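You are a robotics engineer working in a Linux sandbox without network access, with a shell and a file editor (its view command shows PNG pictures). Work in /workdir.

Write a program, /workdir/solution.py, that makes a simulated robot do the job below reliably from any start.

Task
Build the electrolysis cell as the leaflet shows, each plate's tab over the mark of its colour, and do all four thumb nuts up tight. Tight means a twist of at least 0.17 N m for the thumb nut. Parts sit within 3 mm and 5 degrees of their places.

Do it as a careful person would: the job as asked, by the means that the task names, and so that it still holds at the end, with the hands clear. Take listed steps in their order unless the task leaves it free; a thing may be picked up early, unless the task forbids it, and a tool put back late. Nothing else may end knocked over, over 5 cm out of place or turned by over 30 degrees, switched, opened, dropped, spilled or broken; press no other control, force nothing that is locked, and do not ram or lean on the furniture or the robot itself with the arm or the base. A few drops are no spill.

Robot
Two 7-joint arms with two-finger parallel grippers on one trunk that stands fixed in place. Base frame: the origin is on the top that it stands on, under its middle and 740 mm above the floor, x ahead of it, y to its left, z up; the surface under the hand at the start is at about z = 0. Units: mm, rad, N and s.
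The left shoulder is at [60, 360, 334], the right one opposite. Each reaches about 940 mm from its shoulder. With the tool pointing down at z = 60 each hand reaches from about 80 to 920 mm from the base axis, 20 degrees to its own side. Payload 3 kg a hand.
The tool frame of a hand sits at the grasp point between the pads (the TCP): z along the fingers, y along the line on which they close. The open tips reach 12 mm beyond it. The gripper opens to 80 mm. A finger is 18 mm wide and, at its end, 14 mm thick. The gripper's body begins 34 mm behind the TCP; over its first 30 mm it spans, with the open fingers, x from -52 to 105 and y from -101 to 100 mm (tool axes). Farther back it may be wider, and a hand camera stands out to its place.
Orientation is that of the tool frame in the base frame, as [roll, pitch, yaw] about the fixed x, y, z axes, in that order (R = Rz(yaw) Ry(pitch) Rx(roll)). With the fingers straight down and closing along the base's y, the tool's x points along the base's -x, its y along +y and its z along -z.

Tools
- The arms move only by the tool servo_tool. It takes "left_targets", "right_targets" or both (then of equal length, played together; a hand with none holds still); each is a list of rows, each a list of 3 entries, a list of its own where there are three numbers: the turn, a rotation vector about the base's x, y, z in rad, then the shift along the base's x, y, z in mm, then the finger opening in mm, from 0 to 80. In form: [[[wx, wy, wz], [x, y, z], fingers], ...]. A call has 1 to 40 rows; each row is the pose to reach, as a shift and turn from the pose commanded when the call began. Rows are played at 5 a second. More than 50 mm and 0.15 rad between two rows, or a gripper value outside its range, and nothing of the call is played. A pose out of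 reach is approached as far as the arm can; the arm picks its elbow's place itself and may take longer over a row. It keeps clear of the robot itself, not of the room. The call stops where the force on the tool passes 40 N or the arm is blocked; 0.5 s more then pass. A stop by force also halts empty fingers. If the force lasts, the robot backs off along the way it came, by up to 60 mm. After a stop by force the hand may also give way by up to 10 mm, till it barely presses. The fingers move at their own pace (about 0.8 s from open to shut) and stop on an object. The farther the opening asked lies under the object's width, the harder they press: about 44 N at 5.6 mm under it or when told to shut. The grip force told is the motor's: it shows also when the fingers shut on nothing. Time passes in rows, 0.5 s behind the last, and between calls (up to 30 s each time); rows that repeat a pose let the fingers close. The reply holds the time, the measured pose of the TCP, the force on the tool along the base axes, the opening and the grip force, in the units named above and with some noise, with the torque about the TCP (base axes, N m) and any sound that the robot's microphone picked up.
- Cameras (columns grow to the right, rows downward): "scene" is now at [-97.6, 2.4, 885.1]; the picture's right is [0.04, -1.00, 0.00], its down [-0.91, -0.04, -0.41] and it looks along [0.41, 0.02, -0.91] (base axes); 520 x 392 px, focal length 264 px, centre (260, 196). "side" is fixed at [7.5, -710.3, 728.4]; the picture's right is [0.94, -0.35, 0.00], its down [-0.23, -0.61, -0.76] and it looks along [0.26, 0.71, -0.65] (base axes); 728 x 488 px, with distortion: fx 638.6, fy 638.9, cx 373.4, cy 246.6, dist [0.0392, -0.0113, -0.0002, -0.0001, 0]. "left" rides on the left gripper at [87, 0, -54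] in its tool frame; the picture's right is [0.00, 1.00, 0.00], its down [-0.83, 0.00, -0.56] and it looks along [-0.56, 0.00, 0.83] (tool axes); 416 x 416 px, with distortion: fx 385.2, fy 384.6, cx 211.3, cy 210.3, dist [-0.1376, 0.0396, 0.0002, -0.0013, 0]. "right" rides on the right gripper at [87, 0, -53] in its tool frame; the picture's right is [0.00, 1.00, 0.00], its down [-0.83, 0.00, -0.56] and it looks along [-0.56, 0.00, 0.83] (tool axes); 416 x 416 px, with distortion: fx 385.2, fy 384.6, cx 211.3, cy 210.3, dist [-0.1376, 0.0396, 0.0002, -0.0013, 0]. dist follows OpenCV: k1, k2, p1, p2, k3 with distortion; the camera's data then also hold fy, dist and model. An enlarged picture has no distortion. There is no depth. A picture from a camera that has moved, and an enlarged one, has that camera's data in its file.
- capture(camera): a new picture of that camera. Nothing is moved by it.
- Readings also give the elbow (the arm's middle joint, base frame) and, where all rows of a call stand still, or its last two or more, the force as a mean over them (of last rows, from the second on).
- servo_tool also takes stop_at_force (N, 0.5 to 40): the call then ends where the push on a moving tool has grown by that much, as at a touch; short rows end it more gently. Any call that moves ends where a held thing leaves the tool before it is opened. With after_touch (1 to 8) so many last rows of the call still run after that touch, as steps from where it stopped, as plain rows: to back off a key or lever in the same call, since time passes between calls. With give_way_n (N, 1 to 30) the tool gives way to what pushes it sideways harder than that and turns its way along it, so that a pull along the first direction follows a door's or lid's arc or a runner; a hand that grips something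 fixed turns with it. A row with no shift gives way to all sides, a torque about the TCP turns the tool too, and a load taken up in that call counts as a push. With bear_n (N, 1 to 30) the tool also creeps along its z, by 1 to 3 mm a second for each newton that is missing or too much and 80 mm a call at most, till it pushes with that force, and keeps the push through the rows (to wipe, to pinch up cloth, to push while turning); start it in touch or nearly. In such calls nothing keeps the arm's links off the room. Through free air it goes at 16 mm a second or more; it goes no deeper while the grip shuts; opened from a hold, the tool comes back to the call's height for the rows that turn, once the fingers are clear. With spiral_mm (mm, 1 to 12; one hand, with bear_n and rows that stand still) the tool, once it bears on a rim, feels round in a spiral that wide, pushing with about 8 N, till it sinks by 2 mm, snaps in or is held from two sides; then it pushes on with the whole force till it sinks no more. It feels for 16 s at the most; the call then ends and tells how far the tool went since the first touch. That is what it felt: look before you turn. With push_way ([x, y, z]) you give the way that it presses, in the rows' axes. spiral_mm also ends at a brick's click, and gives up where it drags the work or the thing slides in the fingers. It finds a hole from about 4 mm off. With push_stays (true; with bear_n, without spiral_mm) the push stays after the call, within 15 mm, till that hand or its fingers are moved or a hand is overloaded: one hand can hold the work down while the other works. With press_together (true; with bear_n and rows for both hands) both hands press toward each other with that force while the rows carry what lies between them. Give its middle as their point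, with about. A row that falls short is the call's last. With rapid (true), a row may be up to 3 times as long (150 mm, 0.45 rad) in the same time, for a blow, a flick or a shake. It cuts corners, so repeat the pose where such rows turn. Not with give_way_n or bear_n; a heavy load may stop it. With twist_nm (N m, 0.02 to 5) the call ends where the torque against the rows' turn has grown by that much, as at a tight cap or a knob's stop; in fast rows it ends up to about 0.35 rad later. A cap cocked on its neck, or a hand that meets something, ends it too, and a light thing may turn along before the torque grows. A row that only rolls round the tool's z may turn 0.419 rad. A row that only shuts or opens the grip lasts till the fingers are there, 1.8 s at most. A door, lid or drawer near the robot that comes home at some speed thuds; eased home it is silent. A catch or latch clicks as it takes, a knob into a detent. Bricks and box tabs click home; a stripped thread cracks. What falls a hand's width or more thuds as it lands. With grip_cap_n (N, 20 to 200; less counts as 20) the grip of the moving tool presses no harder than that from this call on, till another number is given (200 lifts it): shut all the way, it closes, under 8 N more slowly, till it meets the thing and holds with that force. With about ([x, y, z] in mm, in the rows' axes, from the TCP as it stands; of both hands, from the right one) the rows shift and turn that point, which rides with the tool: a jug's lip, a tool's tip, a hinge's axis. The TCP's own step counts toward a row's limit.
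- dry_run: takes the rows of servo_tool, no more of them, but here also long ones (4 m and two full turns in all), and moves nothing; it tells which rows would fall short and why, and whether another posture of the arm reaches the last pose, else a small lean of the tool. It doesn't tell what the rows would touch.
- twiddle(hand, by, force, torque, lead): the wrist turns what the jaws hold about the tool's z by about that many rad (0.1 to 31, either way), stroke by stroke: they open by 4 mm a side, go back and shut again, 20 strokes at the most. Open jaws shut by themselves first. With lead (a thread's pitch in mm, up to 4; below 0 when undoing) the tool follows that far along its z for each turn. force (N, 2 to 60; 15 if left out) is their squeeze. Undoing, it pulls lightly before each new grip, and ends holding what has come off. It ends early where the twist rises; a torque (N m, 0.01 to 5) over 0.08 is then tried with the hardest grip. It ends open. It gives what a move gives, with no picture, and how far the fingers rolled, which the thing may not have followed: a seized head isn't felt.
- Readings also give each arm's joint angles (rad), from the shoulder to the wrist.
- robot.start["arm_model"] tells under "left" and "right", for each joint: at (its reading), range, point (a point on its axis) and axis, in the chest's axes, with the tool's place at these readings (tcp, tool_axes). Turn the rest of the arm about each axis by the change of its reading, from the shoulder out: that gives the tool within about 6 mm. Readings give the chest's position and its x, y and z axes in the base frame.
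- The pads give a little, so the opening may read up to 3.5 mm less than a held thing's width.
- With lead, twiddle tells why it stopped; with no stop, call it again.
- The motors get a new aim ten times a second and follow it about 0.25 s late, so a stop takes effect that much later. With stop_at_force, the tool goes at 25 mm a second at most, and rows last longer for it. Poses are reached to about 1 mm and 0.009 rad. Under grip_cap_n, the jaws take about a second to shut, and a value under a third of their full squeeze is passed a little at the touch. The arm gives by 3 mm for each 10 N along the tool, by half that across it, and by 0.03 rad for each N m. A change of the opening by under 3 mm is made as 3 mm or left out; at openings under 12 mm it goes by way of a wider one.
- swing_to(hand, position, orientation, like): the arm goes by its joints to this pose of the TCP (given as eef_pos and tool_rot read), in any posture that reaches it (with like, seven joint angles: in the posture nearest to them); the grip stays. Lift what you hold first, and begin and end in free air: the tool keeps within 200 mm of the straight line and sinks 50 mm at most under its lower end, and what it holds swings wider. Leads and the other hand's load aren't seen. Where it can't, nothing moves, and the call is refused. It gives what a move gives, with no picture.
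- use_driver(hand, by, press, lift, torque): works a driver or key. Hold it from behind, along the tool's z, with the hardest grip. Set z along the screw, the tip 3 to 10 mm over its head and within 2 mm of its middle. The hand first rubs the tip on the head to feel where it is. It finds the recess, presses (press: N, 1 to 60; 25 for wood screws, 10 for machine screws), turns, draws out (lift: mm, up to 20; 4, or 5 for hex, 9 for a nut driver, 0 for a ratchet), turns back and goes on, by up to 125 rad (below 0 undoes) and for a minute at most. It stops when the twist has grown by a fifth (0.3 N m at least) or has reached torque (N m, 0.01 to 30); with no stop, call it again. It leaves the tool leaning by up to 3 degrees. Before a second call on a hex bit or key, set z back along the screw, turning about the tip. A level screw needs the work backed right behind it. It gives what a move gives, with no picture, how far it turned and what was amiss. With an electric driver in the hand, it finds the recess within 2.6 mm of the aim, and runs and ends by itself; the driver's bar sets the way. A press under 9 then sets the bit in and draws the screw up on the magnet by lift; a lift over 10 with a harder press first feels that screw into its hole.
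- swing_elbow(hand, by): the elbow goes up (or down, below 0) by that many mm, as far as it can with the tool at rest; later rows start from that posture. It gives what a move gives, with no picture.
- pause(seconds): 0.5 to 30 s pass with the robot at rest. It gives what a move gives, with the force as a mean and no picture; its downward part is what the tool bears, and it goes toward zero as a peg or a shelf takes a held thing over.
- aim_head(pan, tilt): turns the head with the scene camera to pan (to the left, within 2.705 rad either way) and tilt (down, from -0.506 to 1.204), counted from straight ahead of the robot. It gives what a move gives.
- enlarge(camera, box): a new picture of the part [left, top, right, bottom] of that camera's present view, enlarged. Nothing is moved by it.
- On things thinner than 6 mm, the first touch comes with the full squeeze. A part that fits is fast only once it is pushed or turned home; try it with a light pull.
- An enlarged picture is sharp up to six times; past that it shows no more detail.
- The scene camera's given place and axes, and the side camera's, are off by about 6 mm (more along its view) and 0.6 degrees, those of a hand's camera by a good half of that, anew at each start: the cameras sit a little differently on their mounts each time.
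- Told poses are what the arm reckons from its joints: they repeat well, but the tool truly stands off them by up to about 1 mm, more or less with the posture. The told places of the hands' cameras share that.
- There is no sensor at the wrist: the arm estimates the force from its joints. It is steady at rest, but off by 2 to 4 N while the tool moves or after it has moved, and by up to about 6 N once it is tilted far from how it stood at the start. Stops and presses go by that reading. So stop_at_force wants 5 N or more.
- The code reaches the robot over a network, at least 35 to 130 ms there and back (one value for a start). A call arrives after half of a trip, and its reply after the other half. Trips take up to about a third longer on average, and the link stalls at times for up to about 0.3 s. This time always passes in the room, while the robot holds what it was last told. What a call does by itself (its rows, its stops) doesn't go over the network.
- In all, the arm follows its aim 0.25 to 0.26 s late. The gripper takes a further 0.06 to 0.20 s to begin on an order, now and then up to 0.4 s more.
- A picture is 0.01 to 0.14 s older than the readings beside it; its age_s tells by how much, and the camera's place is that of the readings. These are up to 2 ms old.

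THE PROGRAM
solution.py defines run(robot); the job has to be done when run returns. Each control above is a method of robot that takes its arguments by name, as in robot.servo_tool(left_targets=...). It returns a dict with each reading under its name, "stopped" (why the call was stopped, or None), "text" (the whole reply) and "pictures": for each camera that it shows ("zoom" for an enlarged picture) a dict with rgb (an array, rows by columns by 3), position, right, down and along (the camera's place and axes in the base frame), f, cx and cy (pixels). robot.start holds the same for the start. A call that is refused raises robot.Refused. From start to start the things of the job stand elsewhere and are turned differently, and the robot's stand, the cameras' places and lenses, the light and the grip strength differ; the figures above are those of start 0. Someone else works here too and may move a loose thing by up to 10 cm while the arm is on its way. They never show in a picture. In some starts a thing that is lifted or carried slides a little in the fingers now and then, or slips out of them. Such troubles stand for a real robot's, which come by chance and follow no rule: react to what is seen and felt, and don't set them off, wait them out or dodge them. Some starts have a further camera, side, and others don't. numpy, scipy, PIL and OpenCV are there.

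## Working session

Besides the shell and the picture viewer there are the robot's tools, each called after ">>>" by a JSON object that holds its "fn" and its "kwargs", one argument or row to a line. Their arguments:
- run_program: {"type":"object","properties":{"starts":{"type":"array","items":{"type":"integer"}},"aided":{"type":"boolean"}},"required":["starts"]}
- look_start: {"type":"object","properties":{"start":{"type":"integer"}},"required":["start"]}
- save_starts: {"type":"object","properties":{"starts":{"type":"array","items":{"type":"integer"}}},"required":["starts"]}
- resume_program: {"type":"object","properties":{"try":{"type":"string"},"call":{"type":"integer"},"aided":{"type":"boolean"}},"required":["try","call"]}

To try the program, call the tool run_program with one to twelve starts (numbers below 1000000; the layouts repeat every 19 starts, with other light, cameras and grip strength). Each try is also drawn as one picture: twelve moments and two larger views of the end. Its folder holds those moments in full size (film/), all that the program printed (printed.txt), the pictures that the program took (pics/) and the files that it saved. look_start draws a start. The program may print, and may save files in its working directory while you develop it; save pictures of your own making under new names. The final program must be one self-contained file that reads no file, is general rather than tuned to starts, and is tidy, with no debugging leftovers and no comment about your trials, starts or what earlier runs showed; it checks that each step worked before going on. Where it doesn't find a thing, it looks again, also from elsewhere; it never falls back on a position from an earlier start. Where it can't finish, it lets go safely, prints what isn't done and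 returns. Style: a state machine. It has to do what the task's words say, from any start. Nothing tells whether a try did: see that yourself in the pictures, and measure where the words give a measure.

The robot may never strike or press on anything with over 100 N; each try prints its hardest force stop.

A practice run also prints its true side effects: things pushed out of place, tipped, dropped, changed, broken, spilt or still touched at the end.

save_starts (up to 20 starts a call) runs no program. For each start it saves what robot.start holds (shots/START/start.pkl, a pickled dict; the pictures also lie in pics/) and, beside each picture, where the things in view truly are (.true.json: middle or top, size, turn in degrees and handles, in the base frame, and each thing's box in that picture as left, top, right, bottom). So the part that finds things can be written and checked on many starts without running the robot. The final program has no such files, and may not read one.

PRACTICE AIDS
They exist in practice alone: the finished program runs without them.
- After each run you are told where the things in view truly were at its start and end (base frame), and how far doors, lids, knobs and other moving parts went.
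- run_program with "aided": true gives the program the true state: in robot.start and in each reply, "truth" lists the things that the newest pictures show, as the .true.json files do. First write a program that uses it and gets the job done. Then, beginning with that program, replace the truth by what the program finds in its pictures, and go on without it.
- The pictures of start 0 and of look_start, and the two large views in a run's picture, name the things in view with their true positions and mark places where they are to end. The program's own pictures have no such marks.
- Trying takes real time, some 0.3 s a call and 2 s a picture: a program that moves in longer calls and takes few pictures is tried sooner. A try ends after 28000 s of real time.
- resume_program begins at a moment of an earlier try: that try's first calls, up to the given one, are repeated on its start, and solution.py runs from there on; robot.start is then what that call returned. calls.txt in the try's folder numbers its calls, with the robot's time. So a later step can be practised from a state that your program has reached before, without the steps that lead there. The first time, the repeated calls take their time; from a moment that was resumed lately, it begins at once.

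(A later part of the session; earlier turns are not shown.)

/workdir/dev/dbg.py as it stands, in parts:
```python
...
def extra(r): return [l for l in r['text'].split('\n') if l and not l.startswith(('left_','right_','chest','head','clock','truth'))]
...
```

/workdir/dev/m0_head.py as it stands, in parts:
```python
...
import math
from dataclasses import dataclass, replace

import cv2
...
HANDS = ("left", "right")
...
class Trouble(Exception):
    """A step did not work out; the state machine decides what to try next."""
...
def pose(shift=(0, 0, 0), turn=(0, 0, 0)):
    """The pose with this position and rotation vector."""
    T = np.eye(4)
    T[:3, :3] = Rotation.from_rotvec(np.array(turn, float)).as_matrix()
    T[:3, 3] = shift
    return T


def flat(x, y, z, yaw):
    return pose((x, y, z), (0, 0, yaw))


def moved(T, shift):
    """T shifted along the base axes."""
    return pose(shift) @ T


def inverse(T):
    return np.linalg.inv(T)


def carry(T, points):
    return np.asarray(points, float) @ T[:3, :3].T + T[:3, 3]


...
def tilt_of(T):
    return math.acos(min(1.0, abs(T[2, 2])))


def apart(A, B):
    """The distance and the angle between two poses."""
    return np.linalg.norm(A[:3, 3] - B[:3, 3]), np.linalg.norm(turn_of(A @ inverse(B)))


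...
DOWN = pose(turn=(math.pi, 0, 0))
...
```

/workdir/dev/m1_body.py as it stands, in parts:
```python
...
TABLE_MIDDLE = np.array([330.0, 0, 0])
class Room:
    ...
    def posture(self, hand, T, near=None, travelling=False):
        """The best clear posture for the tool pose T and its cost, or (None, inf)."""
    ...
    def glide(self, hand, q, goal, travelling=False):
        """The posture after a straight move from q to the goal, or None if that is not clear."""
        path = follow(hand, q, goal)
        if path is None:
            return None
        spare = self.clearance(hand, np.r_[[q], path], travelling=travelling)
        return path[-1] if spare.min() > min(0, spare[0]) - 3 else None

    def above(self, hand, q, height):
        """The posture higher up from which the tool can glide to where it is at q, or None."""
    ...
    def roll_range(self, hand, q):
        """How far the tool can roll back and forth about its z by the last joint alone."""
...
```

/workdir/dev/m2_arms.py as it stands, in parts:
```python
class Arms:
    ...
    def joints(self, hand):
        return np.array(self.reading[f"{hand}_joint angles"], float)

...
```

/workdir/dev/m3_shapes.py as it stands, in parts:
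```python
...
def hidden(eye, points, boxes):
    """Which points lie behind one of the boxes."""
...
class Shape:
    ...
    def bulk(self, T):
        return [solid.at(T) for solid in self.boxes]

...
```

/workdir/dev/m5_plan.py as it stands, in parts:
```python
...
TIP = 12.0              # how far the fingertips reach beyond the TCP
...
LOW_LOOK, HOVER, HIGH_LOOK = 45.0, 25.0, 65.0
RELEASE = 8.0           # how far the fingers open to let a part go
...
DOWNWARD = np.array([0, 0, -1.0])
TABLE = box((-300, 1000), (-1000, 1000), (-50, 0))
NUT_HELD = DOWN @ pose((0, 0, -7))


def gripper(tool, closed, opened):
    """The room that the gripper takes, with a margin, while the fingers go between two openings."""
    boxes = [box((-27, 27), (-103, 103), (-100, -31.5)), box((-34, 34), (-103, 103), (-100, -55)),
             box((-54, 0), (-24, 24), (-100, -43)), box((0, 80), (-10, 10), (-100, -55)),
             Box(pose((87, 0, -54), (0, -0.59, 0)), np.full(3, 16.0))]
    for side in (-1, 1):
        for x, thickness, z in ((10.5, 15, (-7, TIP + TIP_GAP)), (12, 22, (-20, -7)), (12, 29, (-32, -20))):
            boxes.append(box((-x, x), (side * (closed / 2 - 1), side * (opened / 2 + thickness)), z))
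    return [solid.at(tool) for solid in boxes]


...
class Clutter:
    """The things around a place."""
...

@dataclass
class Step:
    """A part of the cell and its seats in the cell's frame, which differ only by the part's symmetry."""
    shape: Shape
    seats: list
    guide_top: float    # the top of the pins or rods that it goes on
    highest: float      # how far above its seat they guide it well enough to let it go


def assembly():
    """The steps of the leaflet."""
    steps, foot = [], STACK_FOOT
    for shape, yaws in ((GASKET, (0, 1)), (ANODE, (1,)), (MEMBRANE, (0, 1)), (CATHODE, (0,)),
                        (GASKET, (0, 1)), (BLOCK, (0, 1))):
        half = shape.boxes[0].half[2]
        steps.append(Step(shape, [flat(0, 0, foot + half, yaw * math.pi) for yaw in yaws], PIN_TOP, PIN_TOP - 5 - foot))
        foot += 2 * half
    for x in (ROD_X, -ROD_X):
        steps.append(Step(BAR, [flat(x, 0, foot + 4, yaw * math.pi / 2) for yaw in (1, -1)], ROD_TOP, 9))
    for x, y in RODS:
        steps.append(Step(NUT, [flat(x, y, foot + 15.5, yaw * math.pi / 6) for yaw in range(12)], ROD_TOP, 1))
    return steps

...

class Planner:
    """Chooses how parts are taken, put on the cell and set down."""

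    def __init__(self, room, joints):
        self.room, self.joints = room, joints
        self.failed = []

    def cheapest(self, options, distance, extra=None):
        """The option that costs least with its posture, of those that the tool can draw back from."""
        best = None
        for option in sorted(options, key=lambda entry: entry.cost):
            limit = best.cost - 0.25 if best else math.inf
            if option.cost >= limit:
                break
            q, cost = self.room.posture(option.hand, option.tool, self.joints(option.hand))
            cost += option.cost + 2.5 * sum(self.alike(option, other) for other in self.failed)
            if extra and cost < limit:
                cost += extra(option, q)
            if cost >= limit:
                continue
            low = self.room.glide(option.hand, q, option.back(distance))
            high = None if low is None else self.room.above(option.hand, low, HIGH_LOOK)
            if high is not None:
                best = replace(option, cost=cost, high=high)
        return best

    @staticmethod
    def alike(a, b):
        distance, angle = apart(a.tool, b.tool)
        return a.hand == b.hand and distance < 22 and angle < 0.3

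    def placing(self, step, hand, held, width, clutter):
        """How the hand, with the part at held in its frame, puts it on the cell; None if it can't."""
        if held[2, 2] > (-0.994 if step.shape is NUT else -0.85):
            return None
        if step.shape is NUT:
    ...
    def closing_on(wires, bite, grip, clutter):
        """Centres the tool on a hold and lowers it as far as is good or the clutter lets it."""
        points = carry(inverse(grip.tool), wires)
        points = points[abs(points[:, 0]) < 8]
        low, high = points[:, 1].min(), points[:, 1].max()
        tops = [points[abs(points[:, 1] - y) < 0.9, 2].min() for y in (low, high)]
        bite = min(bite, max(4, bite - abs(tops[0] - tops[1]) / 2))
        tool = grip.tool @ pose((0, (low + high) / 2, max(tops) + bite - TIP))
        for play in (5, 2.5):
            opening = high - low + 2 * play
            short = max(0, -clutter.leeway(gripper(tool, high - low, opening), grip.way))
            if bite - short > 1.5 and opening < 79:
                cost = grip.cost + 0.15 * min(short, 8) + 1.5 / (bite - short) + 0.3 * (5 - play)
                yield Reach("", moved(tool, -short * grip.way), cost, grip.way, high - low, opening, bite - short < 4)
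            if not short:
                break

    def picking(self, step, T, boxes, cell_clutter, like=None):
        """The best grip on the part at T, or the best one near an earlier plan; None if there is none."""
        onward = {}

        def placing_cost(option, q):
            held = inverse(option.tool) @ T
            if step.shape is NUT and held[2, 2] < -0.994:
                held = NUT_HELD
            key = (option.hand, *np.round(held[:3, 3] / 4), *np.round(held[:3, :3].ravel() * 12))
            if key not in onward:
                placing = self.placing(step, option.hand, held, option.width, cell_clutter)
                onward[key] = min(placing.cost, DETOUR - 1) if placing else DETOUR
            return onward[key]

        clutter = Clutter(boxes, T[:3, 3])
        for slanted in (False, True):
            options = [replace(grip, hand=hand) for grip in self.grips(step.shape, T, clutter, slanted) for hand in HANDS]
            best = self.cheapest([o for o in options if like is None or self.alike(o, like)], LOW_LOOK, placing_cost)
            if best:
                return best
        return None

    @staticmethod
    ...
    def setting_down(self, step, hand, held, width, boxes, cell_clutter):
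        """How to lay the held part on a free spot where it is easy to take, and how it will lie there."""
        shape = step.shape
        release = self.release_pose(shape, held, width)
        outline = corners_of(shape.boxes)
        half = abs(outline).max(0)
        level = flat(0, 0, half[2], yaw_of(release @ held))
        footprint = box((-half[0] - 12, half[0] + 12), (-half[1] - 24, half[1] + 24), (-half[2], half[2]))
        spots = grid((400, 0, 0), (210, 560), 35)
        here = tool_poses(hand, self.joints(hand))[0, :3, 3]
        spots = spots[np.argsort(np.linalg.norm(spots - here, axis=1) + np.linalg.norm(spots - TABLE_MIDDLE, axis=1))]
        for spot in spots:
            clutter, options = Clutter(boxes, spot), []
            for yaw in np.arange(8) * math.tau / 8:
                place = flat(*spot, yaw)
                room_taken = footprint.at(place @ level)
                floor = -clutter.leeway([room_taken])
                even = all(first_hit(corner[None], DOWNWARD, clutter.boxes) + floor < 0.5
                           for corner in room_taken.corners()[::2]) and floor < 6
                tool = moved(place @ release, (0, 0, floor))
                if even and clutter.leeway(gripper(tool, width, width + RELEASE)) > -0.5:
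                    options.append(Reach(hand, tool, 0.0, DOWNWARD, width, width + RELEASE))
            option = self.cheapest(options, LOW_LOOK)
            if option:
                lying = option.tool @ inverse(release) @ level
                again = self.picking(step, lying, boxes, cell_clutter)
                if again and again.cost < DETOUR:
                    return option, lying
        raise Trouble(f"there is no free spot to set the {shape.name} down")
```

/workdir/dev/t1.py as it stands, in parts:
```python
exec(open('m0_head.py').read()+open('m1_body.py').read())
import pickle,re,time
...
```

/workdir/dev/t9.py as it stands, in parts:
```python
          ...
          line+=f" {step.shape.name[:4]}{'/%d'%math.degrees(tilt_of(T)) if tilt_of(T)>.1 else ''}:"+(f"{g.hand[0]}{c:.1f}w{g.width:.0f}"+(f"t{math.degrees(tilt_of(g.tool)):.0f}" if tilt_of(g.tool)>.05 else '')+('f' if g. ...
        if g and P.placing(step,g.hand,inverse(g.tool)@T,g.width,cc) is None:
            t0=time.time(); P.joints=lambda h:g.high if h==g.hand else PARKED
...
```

```bash
cd /workdir/dev; python3 - <<'E'
s=open('m5_plan.py').read()
a=s.index("    def cheapest(self"); b=s.index("    @staticmethod\n    def closing_on")
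s=s[:a]+'''    def cheapest(self, options, distance, extra=None, like=None):
        """The option that costs least with its posture, of those that the tool can draw back from.

        Options like an earlier plan are favoured, and those like a failed one are shunned.
        """
        for option in options:
            option.cost += 2.5 * sum(option.alike(other) for other in self.failed) - 1.5 * option.alike(like)
        best = None
        for option in sorted(options, key=lambda entry: entry.cost):
            limit = best.cost - 0.1 if best else math.inf
            if option.cost >= limit:
                break
            q, cost = self.room.posture(option.hand, option.tool, self.joints(option.hand))
            cost += option.cost
            if extra and cost < limit:
                cost += extra(option, q)
            if cost >= limit:
                continue
            low = self.room.glide(option.hand, q, option.back(distance))
            high = None if low is None else self.room.above(option.hand, low, HIGH_LOOK)
            if high is not None:
                best = replace(option, cost=cost, high=high)
        return best

    def lookout(self, point, distance, hands=HANDS, shunned=()):
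        """A hand and its posture for a look at the point from that far, unlike the shunned tool poses."""
        choices = []
        for hand, yaw, lean in itertools.product(hands, np.arange(12) * math.tau / 12, (0, -0.3, 0.3)):
            tool = flat(0, 0, 0, yaw) @ DOWN @ pose(turn=(0, lean, 0))
            tool[:3, 3] = point - tool[:3, :3] @ (CAMERA_PLACE + distance * CAMERA_SIGHT)
            q, cost = self.room.posture(hand, tool, self.joints(hand), travelling=True)
            if not hidden(carry(tool, CAMERA_PLACE), point[None], LEAFLET.bulk(self.room.leaflet))[0]:
                choices.append((cost + abs(lean + 0.15) + sum(apart(tool, T)[1] < 1.2 for T in shunned) * 5, hand, q))
        cost, hand, q = min(choices, key=lambda choice: choice[0], default=(math.inf, None, None))
        return (hand, q) if cost < math.inf else None

    def placing(self, step, hand, held, width, clutter, like=None):
        """How the hand, with the part at held in its frame, puts it on the cell; None if it can't."""
        if held[2, 2] > (NUT_UPRIGHT if step.shape is NUT else -0.85):
            return None
        if step.shape is NUT:
            held = pose(held[:3, 3]) @ DOWN
        options = []
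        for seat in step.seats:
            tool = self.room.cell @ seat @ inverse(held)
            lift = max(0, -clutter.leeway(gripper(tool, width, width + RELEASE)))
            if lift <= step.highest:
                options.append(Reach(hand, moved(tool, (0, 0, lift)), 0.04 * lift, width=width))
        return self.cheapest(options, HOVER, self.turning_cost if step.shape is NUT else None, like)

    def turning_cost(self, option, q):
        forth = self.room.roll_range(option.hand, q)[1]
        return math.inf if forth < 1.2 else 0.8 * max(0, STROKE - forth)

    def turning(self, step):
        """How a hand best takes a nut that is on its rod, to turn it on."""
        options = [Reach(hand, self.room.cell @ seat @ inverse(NUT_HELD), 0.0) for seat in step.seats for hand in HANDS]
        return self.cheapest(options, HOVER, self.turning_cost)

    def grips(self, shape, T, clutter):
        """The grips with which the fingers can close on the part at T."""
        for hold in shape.holds:
            solid = hold.solid.at(T)
            along, closing = solid.pose[:3, :2].T
            if abs(closing[2]) > (0.25 if shape is NUT else 0.75):
                continue
            lines = [closing]
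            if abs(closing[2]) > 0.03 and shape is not NUT:
                lines.append(closing * (1, 1, 0) / math.hypot(*closing[:2]))
            wires = solid.wires()
            for line, sign in itertools.product(lines, (1, -1)):
                side = np.cross(sign * line, DOWNWARD) / math.hypot(*line[:2])
                plumb = np.c_[side, sign * line, np.cross(side, sign * line)]
                up = T[:3, 2] @ plumb
                square = np.clip(math.atan2(-up[0], -up[2]), -0.8, 0.8)
                for pitch, offset in itertools.product([p for p in PITCHES if abs(p - square) > 0.05] + [square], hold.offsets):
                    tool = pose(solid.pose[:3, 3] + offset * along)
                    tool[:3, :3] = plumb @ pose(turn=(0, pitch, 0))[:3, :3]
                    askew = math.acos(np.clip(-tool[:3, 2] @ T[:3, 2], -1, 1)) + math.acos(min(1, line @ closing))
                    cost = hold.cost + 0.04 * abs(offset) + tilt_of(tool) + 3 * askew
                    yield from self.closing_on(wires, hold.bite, Reach("", tool, cost, way=plumb[:, 2]), clutter)

'''+s[b:]
s=s.replace('''                yield Reach("", moved(tool, -short * grip.way), cost, grip.way, high - low, opening, bite - short < 4)
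''','''                yield replace(grip, tool=moved(tool, -short * grip.way), cost=cost, width=high - low,
                              opening=opening, on_floor=bite - short < 4)
''')
s=s.replace('''        clutter = Clutter(boxes, T[:3, 3])
        for slanted in (False, True):
            options = [replace(grip, hand=hand) for grip in self.grips(step.shape, T, clutter, slanted) for hand in HANDS]
            best = self.cheapest([o for o in options if like is None or self.alike(o, like)], LOW_LOOK, placing_cost)
            if best:
                return best
        return None
''','''        grips = self.grips(step.shape, T, Clutter(boxes, T[:3, 3]))
        return self.cheapest([replace(grip, hand=hand) for grip in grips for hand in HANDS], LOW_LOOK, placing_cost, like)

    def dragging(self, step, T, boxes, cell_clutter):
        """Where shut fingers press on a part that can't be gripped, and the shift that brings it clear."""
        clutter, half = Clutter(boxes, T[:3, 3], 220), step.shape.boxes[0].half
        shifts = sorted((flat(0, 0, 0, n * math.tau / 12)[:3, 0] * DRAG for n in range(12)),
                        key=lambda shift: np.linalg.norm(T[:3, 3] + shift - TABLE_MIDDLE))
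        points = carry(T, [(x * half[0], y * half[1], half[2]) for x in (0, -0.7, 0.7) for y in (0, -0.6, 0.6)])
        for shift in shifts[:7]:
            if min(clutter.leeway(step.shape.bulk(moved(T, share * shift))) for share in (0.3, 0.6, 1)) < -2.5:
                continue
            options = [Reach(hand, flat(*point, n * math.tau / 12) @ DOWN @ pose((0, 0, -TIP)),
                             0.03 * np.linalg.norm(point - T[:3, 3]))
                       for point in points for n in range(12) for hand in HANDS]

            def blocked(option, q):
                end = moved(option.tool, shift)
                leeway = min(clutter.leeway(gripper(tool, 2, 2)) for tool in (option.tool, end))
                return 0 if leeway > -1 and self.room.glide(option.hand, q, end) is not None else math.inf

            option = self.cheapest(options, LOW_LOOK, blocked)
            if option and self.picking(step, moved(T, shift), boxes, cell_clutter):
                return option, shift
        raise Trouble(f"the {step.shape.name} can be neither gripped nor dragged clear")
''')
s=s.replace('''        """The best grip on the part at T, or the best one near an earlier plan; None if there is none."""''','''        """The best grip on the part at T, with an eye to putting it on the cell; None if there is none."""''')
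s=s.replace("held[2, 2] < -0.994:","held[2, 2] < NUT_UPRIGHT:")
s=s.replace("options.append(Reach(hand, tool, 0.0, DOWNWARD, width, width + RELEASE))","options.append(Reach(hand, tool, 0.0, width=width))")
a=s.index("@dataclass\nclass Reach"); b=s.index("class Planner")
s=s[:a]+'''@dataclass
class Reach:
    """A pose of a hand's tool, the way in which the tool comes to it, and the posture above it."""
    hand: str
    tool: np.ndarray
    cost: float
    way: np.ndarray = field(default_factory=DOWNWARD.copy)
    width: float = 0.0      # of the part between the fingers
    opening: float = 0.0    # of the fingers around it
    on_floor: bool = False
    high: np.ndarray = None

    def back(self, distance):
        return moved(self.tool, -distance * self.way)

    def alike(self, other):
        return (other is not None and self.hand == other.hand
                and math.dist(self.tool[:3, 3], other.tool[:3, 3]) < 25
                and (self.tool[:3, :3] * other.tool[:3, :3]).sum() > 1 + 2 * math.cos(0.25))


'''+s[b:]
s=s.replace('''NUT_HELD = DOWN @ pose((0, 0, -7))
''','''PITCHES = (0, -0.2, 0.2, -0.35, 0.35, -0.47, 0.47, -0.6, 0.6)
DRAG = 60.0
STROKE = 3.6            # the turn of the wrist on a nut, where there is room for it
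NUT_HELD = DOWN @ pose((0, 0, -7))
NUT_UPRIGHT = -0.994    # a held nut's axis along the tool's z, at the least
CAMERA_PLACE, CAMERA_SIGHT = np.array([87, 0, -54]), np.array([-0.45, 0, 0.893])
''').replace("Box(pose((87, 0, -54), (0, -0.59, 0))","Box(pose(CAMERA_PLACE, (0, -0.59, 0))")
open('m5_plan.py','w').write(s)
s=open('m0_head.py').read()
s=s.replace("from dataclasses import dataclass, replace\n","from dataclasses import dataclass, field, replace\nfrom enum import Enum\n")
open('m0_head.py','w').write(s)
s=open('t9.py').read()
s=s.replace("        if g and P.placing","        if not g:\n            t0=time.time(); o,sh_=P.dragging(step,T,boxes,cc); line+=f'drag {o.hand} {o.tool[:3,3].round()} {sh_.round()} {time.time()-t0:.0f}s'\n        if g and P.placing")
open('t9.py','w').write(s)
E
python3 t9.py 1 3 11 5
```

```text
1 gask/21:r3.6w29t21(2s) top :l5.0w56t20(1s) clam/9:r1.6w16t9(1s) thum:r13.2w24t27(1s)->[330.  -0.   8.]t27(2s)
3 gask/14:l3.4w56t14f(5s) memb:l2.7w56f(1s) cath:r3.4w56f(1s) gask/26:r3.7w29t26(1s) top :NONE[ 154. -234.    9.](1s)drag left [ 167. -223.   30.] [52. 30.  0.] 2s
11 gask/22:l3.6w29t23(4s) memb:l2.6w56f(1s) gask/17:r12.8w54t11f(2s)->[400. -35.   1.]t9(2s) thum:r12.8w24t27(1s)->[400. -70.   8.]t27(2s)
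5 gask:l3.1w29(2s) cath:r7.4w56t27(1s) gask:r4.8w29t20(1s) thum/19:r1.8w24t20(5s) thum:l12.3w24t27(2s)->[330. -35.   8.]t27(3s)
```

```bash
cd /workdir/dev; ls m*.py; cat m5_plan.py
```

```text
m0_head.py
m1_body.py
m2_arms.py
m3_shapes.py
m4_sight.py
m5_plan.py
mont.py


# ---------------------------------------------------------------- planning grips

TIP = 12.0              # how far the fingertips reach beyond the TCP
TIP_GAP = 0.7           # what they keep free of a surface below them
LOW_LOOK, HOVER, HIGH_LOOK = 45.0, 25.0, 65.0
RELEASE = 8.0           # how far the fingers open to let a part go
DETOUR = 9.0            # the cost of setting a part down and taking it anew
DOWNWARD = np.array([0, 0, -1.0])
TABLE = box((-300, 1000), (-1000, 1000), (-50, 0))
PITCHES = (0, -0.2, 0.2, -0.35, 0.35, -0.47, 0.47, -0.6, 0.6)
DRAG = 60.0
STROKE = 3.6            # the turn of the wrist on a nut, where there is room for it
NUT_HELD = DOWN @ pose((0, 0, -7))
NUT_UPRIGHT = -0.994    # a held nut's axis along the tool's z, at the least
CAMERA_PLACE, CAMERA_SIGHT = np.array([87, 0, -54]), np.array([-0.45, 0, 0.893])


def gripper(tool, closed, opened):
    """The room that the gripper takes, with a margin, while the fingers go between two openings."""
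    boxes = [box((-27, 27), (-103, 103), (-100, -31.5)), box((-34, 34), (-103, 103), (-100, -55)),
             box((-54, 0), (-24, 24), (-100, -43)), box((0, 80), (-10, 10), (-100, -55)),
             Box(pose(CAMERA_PLACE, (0, -0.59, 0)), np.full(3, 16.0))]
    for side in (-1, 1):
        for x, thickness, z in ((10.5, 15, (-7, TIP + TIP_GAP)), (12, 22, (-20, -7)), (12, 29, (-32, -20))):
            boxes.append(box((-x, x), (side * (closed / 2 - 1), side * (opened / 2 + thickness)), z))
    return [solid.at(tool) for solid in boxes]


def corners_of(boxes):
    return np.concatenate([solid.corners() for solid in boxes])


def first_hit(points, way, boxes):
    """How far the points can go along the way before one of them enters a box."""
    nearest = math.inf
    for solid in boxes:
        enter, leave = crossings(points, way, solid)
        nearest = enter[enter < leave].min(initial=nearest)
    return nearest


class Clutter:
    """The things around a place."""

    def __init__(self, boxes, place, radius=170.0):
        self.boxes = [TABLE] + [b for b in boxes if off_slab(np.asarray(place), b.pose, b.half) < radius]
        points = np.concatenate([np.zeros((0, 3))] + [b.wires() for b in self.boxes[1:]])
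        self.points = points[np.linalg.norm((points - place)[:, :2], axis=1) < radius]

    def leeway(self, boxes, way=DOWNWARD):
        """How far the boxes can go along the way; below 0 they have gone too far already."""
        return min(first_hit(corners_of(boxes), way, self.boxes), first_hit(self.points, -way, boxes))


@dataclass
class Step:
    """A part of the cell and its seats in the cell's frame, which differ only by the part's symmetry."""
    shape: Shape
    seats: list
    guide_top: float    # the top of the pins or rods that it goes on
    highest: float      # how far above its seat they guide it well enough to let it go


def assembly():
    """The steps of the leaflet."""
    steps, foot = [], STACK_FOOT
    for shape, yaws in ((GASKET, (0, 1)), (ANODE, (1,)), (MEMBRANE, (0, 1)), (CATHODE, (0,)),
                        (GASKET, (0, 1)), (BLOCK, (0, 1))):
        half = shape.boxes[0].half[2]
        steps.append(Step(shape, [flat(0, 0, foot + half, yaw * math.pi) for yaw in yaws], PIN_TOP, PIN_TOP - 5 - foot))
        foot += 2 * half
    for x in (ROD_X, -ROD_X):
        steps.append(Step(BAR, [flat(x, 0, foot + 4, yaw * math.pi / 2) for yaw in (1, -1)], ROD_TOP, 9))
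    for x, y in RODS:
        steps.append(Step(NUT, [flat(x, y, foot + 15.5, yaw * math.pi / 6) for yaw in range(12)], ROD_TOP, 1))
    return steps


def tidied(shape, T):
    """The same pose by the part's symmetry: face up, or for a nut with its y level."""
    if shape is NUT:
        return T @ flat(0, 0, 0, math.atan2(T[2, 1], T[2, 0]))
    return T @ DOWN if T[2, 2] < 0 else T


@dataclass
class Reach:
    """A pose of a hand's tool, the way in which the tool comes to it, and the posture above it."""
    hand: str
    tool: np.ndarray
    cost: float
    way: np.ndarray = field(default_factory=DOWNWARD.copy)
    width: float = 0.0      # of the part between the fingers
    opening: float = 0.0    # of the fingers around it
    on_floor: bool = False
    high: np.ndarray = None

    def back(self, distance):
        return moved(self.tool, -distance * self.way)

    def alike(self, other):
        return (other is not None and self.hand == other.hand
                and math.dist(self.tool[:3, 3], other.tool[:3, 3]) < 25
                and (self.tool[:3, :3] * other.tool[:3, :3]).sum() > 1 + 2 * math.cos(0.25))


class Planner:
    """Chooses how parts are taken, put on the cell and set down."""

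    def __init__(self, room, joints):
        self.room, self.joints = room, joints
        self.failed = []

    def cheapest(self, options, distance, extra=None, like=None):
        """The option that costs least with its posture, of those that the tool can draw back from.

        Options like an earlier plan are favoured, and those like a failed one are shunned.
        """
        for option in options:
            option.cost += 2.5 * sum(option.alike(other) for other in self.failed) - 1.5 * option.alike(like)
        best = None
        for option in sorted(options, key=lambda entry: entry.cost):
            limit = best.cost - 0.1 if best else math.inf
            if option.cost >= limit:
                break
            q, cost = self.room.posture(option.hand, option.tool, self.joints(option.hand))
            cost += option.cost
            if extra and cost < limit:
                cost += extra(option, q)
            if cost >= limit:
                continue
            low = self.room.glide(option.hand, q, option.back(distance))
            high = None if low is None else self.room.above(option.hand, low, HIGH_LOOK)
            if high is not None:
                best = replace(option, cost=cost, high=high)
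        return best

    def lookout(self, point, distance, hands=HANDS, shunned=()):
        """A hand and its posture for a look at the point from that far, unlike the shunned tool poses."""
        choices = []
        for hand, yaw, lean in itertools.product(hands, np.arange(12) * math.tau / 12, (0, -0.3, 0.3)):
            tool = flat(0, 0, 0, yaw) @ DOWN @ pose(turn=(0, lean, 0))
            tool[:3, 3] = point - tool[:3, :3] @ (CAMERA_PLACE + distance * CAMERA_SIGHT)
            q, cost = self.room.posture(hand, tool, self.joints(hand), travelling=True)
            if not hidden(carry(tool, CAMERA_PLACE), point[None], LEAFLET.bulk(self.room.leaflet))[0]:
                choices.append((cost + abs(lean + 0.15) + sum(apart(tool, T)[1] < 1.2 for T in shunned) * 5, hand, q))
        cost, hand, q = min(choices, key=lambda choice: choice[0], default=(math.inf, None, None))
        return (hand, q) if cost < math.inf else None

    def placing(self, step, hand, held, width, clutter, like=None):
        """How the hand, with the part at held in its frame, puts it on the cell; None if it can't."""
        if held[2, 2] > (NUT_UPRIGHT if step.shape is NUT else -0.85):
            return None
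        if step.shape is NUT:
            held = pose(held[:3, 3]) @ DOWN
        options = []
        for seat in step.seats:
            tool = self.room.cell @ seat @ inverse(held)
            lift = max(0, -clutter.leeway(gripper(tool, width, width + RELEASE)))
            if lift <= step.highest:
                options.append(Reach(hand, moved(tool, (0, 0, lift)), 0.04 * lift, width=width))
        return self.cheapest(options, HOVER, self.turning_cost if step.shape is NUT else None, like)

    def turning_cost(self, option, q):
        forth = self.room.roll_range(option.hand, q)[1]
        return math.inf if forth < 1.2 else 0.8 * max(0, STROKE - forth)

    def turning(self, step):
        """How a hand best takes a nut that is on its rod, to turn it on."""
        options = [Reach(hand, self.room.cell @ seat @ inverse(NUT_HELD), 0.0) for seat in step.seats for hand in HANDS]
        return self.cheapest(options, HOVER, self.turning_cost)

    def grips(self, shape, T, clutter):
        """The grips with which the fingers can close on the part at T."""
        for hold in shape.holds:
            solid = hold.solid.at(T)
            along, closing = solid.pose[:3, :2].T
            if abs(closing[2]) > (0.25 if shape is NUT else 0.75):
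                continue
            lines = [closing]
            if abs(closing[2]) > 0.03 and shape is not NUT:
                lines.append(closing * (1, 1, 0) / math.hypot(*closing[:2]))
            wires = solid.wires()
            for line, sign in itertools.product(lines, (1, -1)):
                side = np.cross(sign * line, DOWNWARD) / math.hypot(*line[:2])
                plumb = np.c_[side, sign * line, np.cross(side, sign * line)]
                up = T[:3, 2] @ plumb
                square = np.clip(math.atan2(-up[0], -up[2]), -0.8, 0.8)
                for pitch, offset in itertools.product([p for p in PITCHES if abs(p - square) > 0.05] + [square], hold.offsets):
                    tool = pose(solid.pose[:3, 3] + offset * along)
                    tool[:3, :3] = plumb @ pose(turn=(0, pitch, 0))[:3, :3]
                    askew = math.acos(np.clip(-tool[:3, 2] @ T[:3, 2], -1, 1)) + math.acos(min(1, line @ closing))
                    cost = hold.cost + 0.04 * abs(offset) + tilt_of(tool) + 3 * askew
                    yield from self.closing_on(wires, hold.bite, Reach("", tool, cost, way=plumb[:, 2]), clutter)

    @staticmethod
    def closing_on(wires, bite, grip, clutter):
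        """Centres the tool on a hold and lowers it as far as is good or the clutter lets it."""
        points = carry(inverse(grip.tool), wires)
        points = points[abs(points[:, 0]) < 8]
        low, high = points[:, 1].min(), points[:, 1].max()
        tops = [points[abs(points[:, 1] - y) < 0.9, 2].min() for y in (low, high)]
        bite = min(bite, max(4, bite - abs(tops[0] - tops[1]) / 2))
        tool = grip.tool @ pose((0, (low + high) / 2, max(tops) + bite - TIP))
        for play in (5, 2.5):
            opening = high - low + 2 * play
            short = max(0, -clutter.leeway(gripper(tool, high - low, opening), grip.way))
            if bite - short > 1.5 and opening < 79:
                cost = grip.cost + 0.15 * min(short, 8) + 1.5 / (bite - short) + 0.3 * (5 - play)
                yield replace(grip, tool=moved(tool, -short * grip.way), cost=cost, width=high - low,
                              opening=opening, on_floor=bite - short < 4)
            if not short:
                break

    def picking(self, step, T, boxes, cell_clutter, like=None):
        """The best grip on the part at T, with an eye to putting it on the cell; None if there is none."""
        onward = {}

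        def placing_cost(option, q):
            held = inverse(option.tool) @ T
            if step.shape is NUT and held[2, 2] < NUT_UPRIGHT:
                held = NUT_HELD
            key = (option.hand, *np.round(held[:3, 3] / 4), *np.round(held[:3, :3].ravel() * 12))
            if key not in onward:
                placing = self.placing(step, option.hand, held, option.width, cell_clutter)
                onward[key] = min(placing.cost, DETOUR - 1) if placing else DETOUR
            return onward[key]

        grips = self.grips(step.shape, T, Clutter(boxes, T[:3, 3]))
        return self.cheapest([replace(grip, hand=hand) for grip in grips for hand in HANDS], LOW_LOOK, placing_cost, like)

    def dragging(self, step, T, boxes, cell_clutter):
        """Where shut fingers press on a part that can't be gripped, and the shift that brings it clear."""
        clutter, half = Clutter(boxes, T[:3, 3], 220), step.shape.boxes[0].half
        shifts = sorted((flat(0, 0, 0, n * math.tau / 12)[:3, 0] * DRAG for n in range(12)),
                        key=lambda shift: np.linalg.norm(T[:3, 3] + shift - TABLE_MIDDLE))
        points = carry(T, [(x * half[0], y * half[1], half[2]) for x in (0, -0.7, 0.7) for y in (0, -0.6, 0.6)])
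        for shift in shifts[:7]:
            if min(clutter.leeway(step.shape.bulk(moved(T, share * shift))) for share in (0.3, 0.6, 1)) < -2.5:
                continue
            options = [Reach(hand, flat(*point, n * math.tau / 12) @ DOWN @ pose((0, 0, -TIP)),
                             0.03 * np.linalg.norm(point - T[:3, 3]))
                       for point in points for n in range(12) for hand in HANDS]

            def blocked(option, q):
                end = moved(option.tool, shift)
                leeway = min(clutter.leeway(gripper(tool, 2, 2)) for tool in (option.tool, end))
                return 0 if leeway > -1 and self.room.glide(option.hand, q, end) is not None else math.inf

            option = self.cheapest(options, LOW_LOOK, blocked)
            if option and self.picking(step, moved(T, shift), boxes, cell_clutter):
                return option, shift
        raise Trouble(f"the {step.shape.name} can be neither gripped nor dragged clear")

    @staticmethod
    def release_pose(shape, held, width):
        """The tool's pose over a flat top at the origin that lets the part go as level and low as can be."""
        up = (DOWN @ held)[:3, 2]
        lean, axis = math.acos(np.clip(up[2], -1, 1)), np.array([up[1], -up[0], 0]) / (math.hypot(*up[:2]) + 1e-9)
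        choices = []
        for angle in np.minimum(lean, np.arange(7) * 0.15):
            tool = pose(turn=angle * axis) @ DOWN
            tool = moved(tool, -(tool @ held)[:3, 3])
            part, fingers = (corners_of(boxes)[:, 2].min()
                             for boxes in (shape.bulk(tool @ held), gripper(tool, width, width + RELEASE)))
            fall = max(0, part - fingers)
            choices.append((0.1 * fall + (fall / 14) ** 4 - 3 * angle, moved(tool, (0, 0, fall - part))))
        return min(choices, key=lambda choice: choice[0])[1]

    def setting_down(self, step, hand, held, width, boxes, cell_clutter):
        """How to lay the held part on a free spot where it is easy to take, and how it will lie there."""
        shape = step.shape
        release = self.release_pose(shape, held, width)
        outline = corners_of(shape.boxes)
        half = abs(outline).max(0)
        level = flat(0, 0, half[2], yaw_of(release @ held))
        footprint = box((-half[0] - 12, half[0] + 12), (-half[1] - 24, half[1] + 24), (-half[2], half[2]))
        spots = grid((400, 0, 0), (210, 560), 35)
        here = tool_poses(hand, self.joints(hand))[0, :3, 3]
        spots = spots[np.argsort(np.linalg.norm(spots - here, axis=1) + np.linalg.norm(spots - TABLE_MIDDLE, axis=1))]
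        for spot in spots:
            clutter, options = Clutter(boxes, spot), []
            for yaw in np.arange(8) * math.tau / 8:
                place = flat(*spot, yaw)
                room_taken = footprint.at(place @ level)
                floor = -clutter.leeway([room_taken])
                even = all(first_hit(corner[None], DOWNWARD, clutter.boxes) + floor < 0.5
                           for corner in room_taken.corners()[::2]) and floor < 6
                tool = moved(place @ release, (0, 0, floor))
                if even and clutter.leeway(gripper(tool, width, width + RELEASE)) > -0.5:
                    options.append(Reach(hand, tool, 0.0, width=width))
            option = self.cheapest(options, LOW_LOOK)
            if option:
                lying = option.tool @ inverse(release) @ level
                again = self.picking(step, lying, boxes, cell_clutter)
                if again and again.cost < DETOUR:
                    return option, lying
        raise Trouble(f"there is no free spot to set the {shape.name} down")
```

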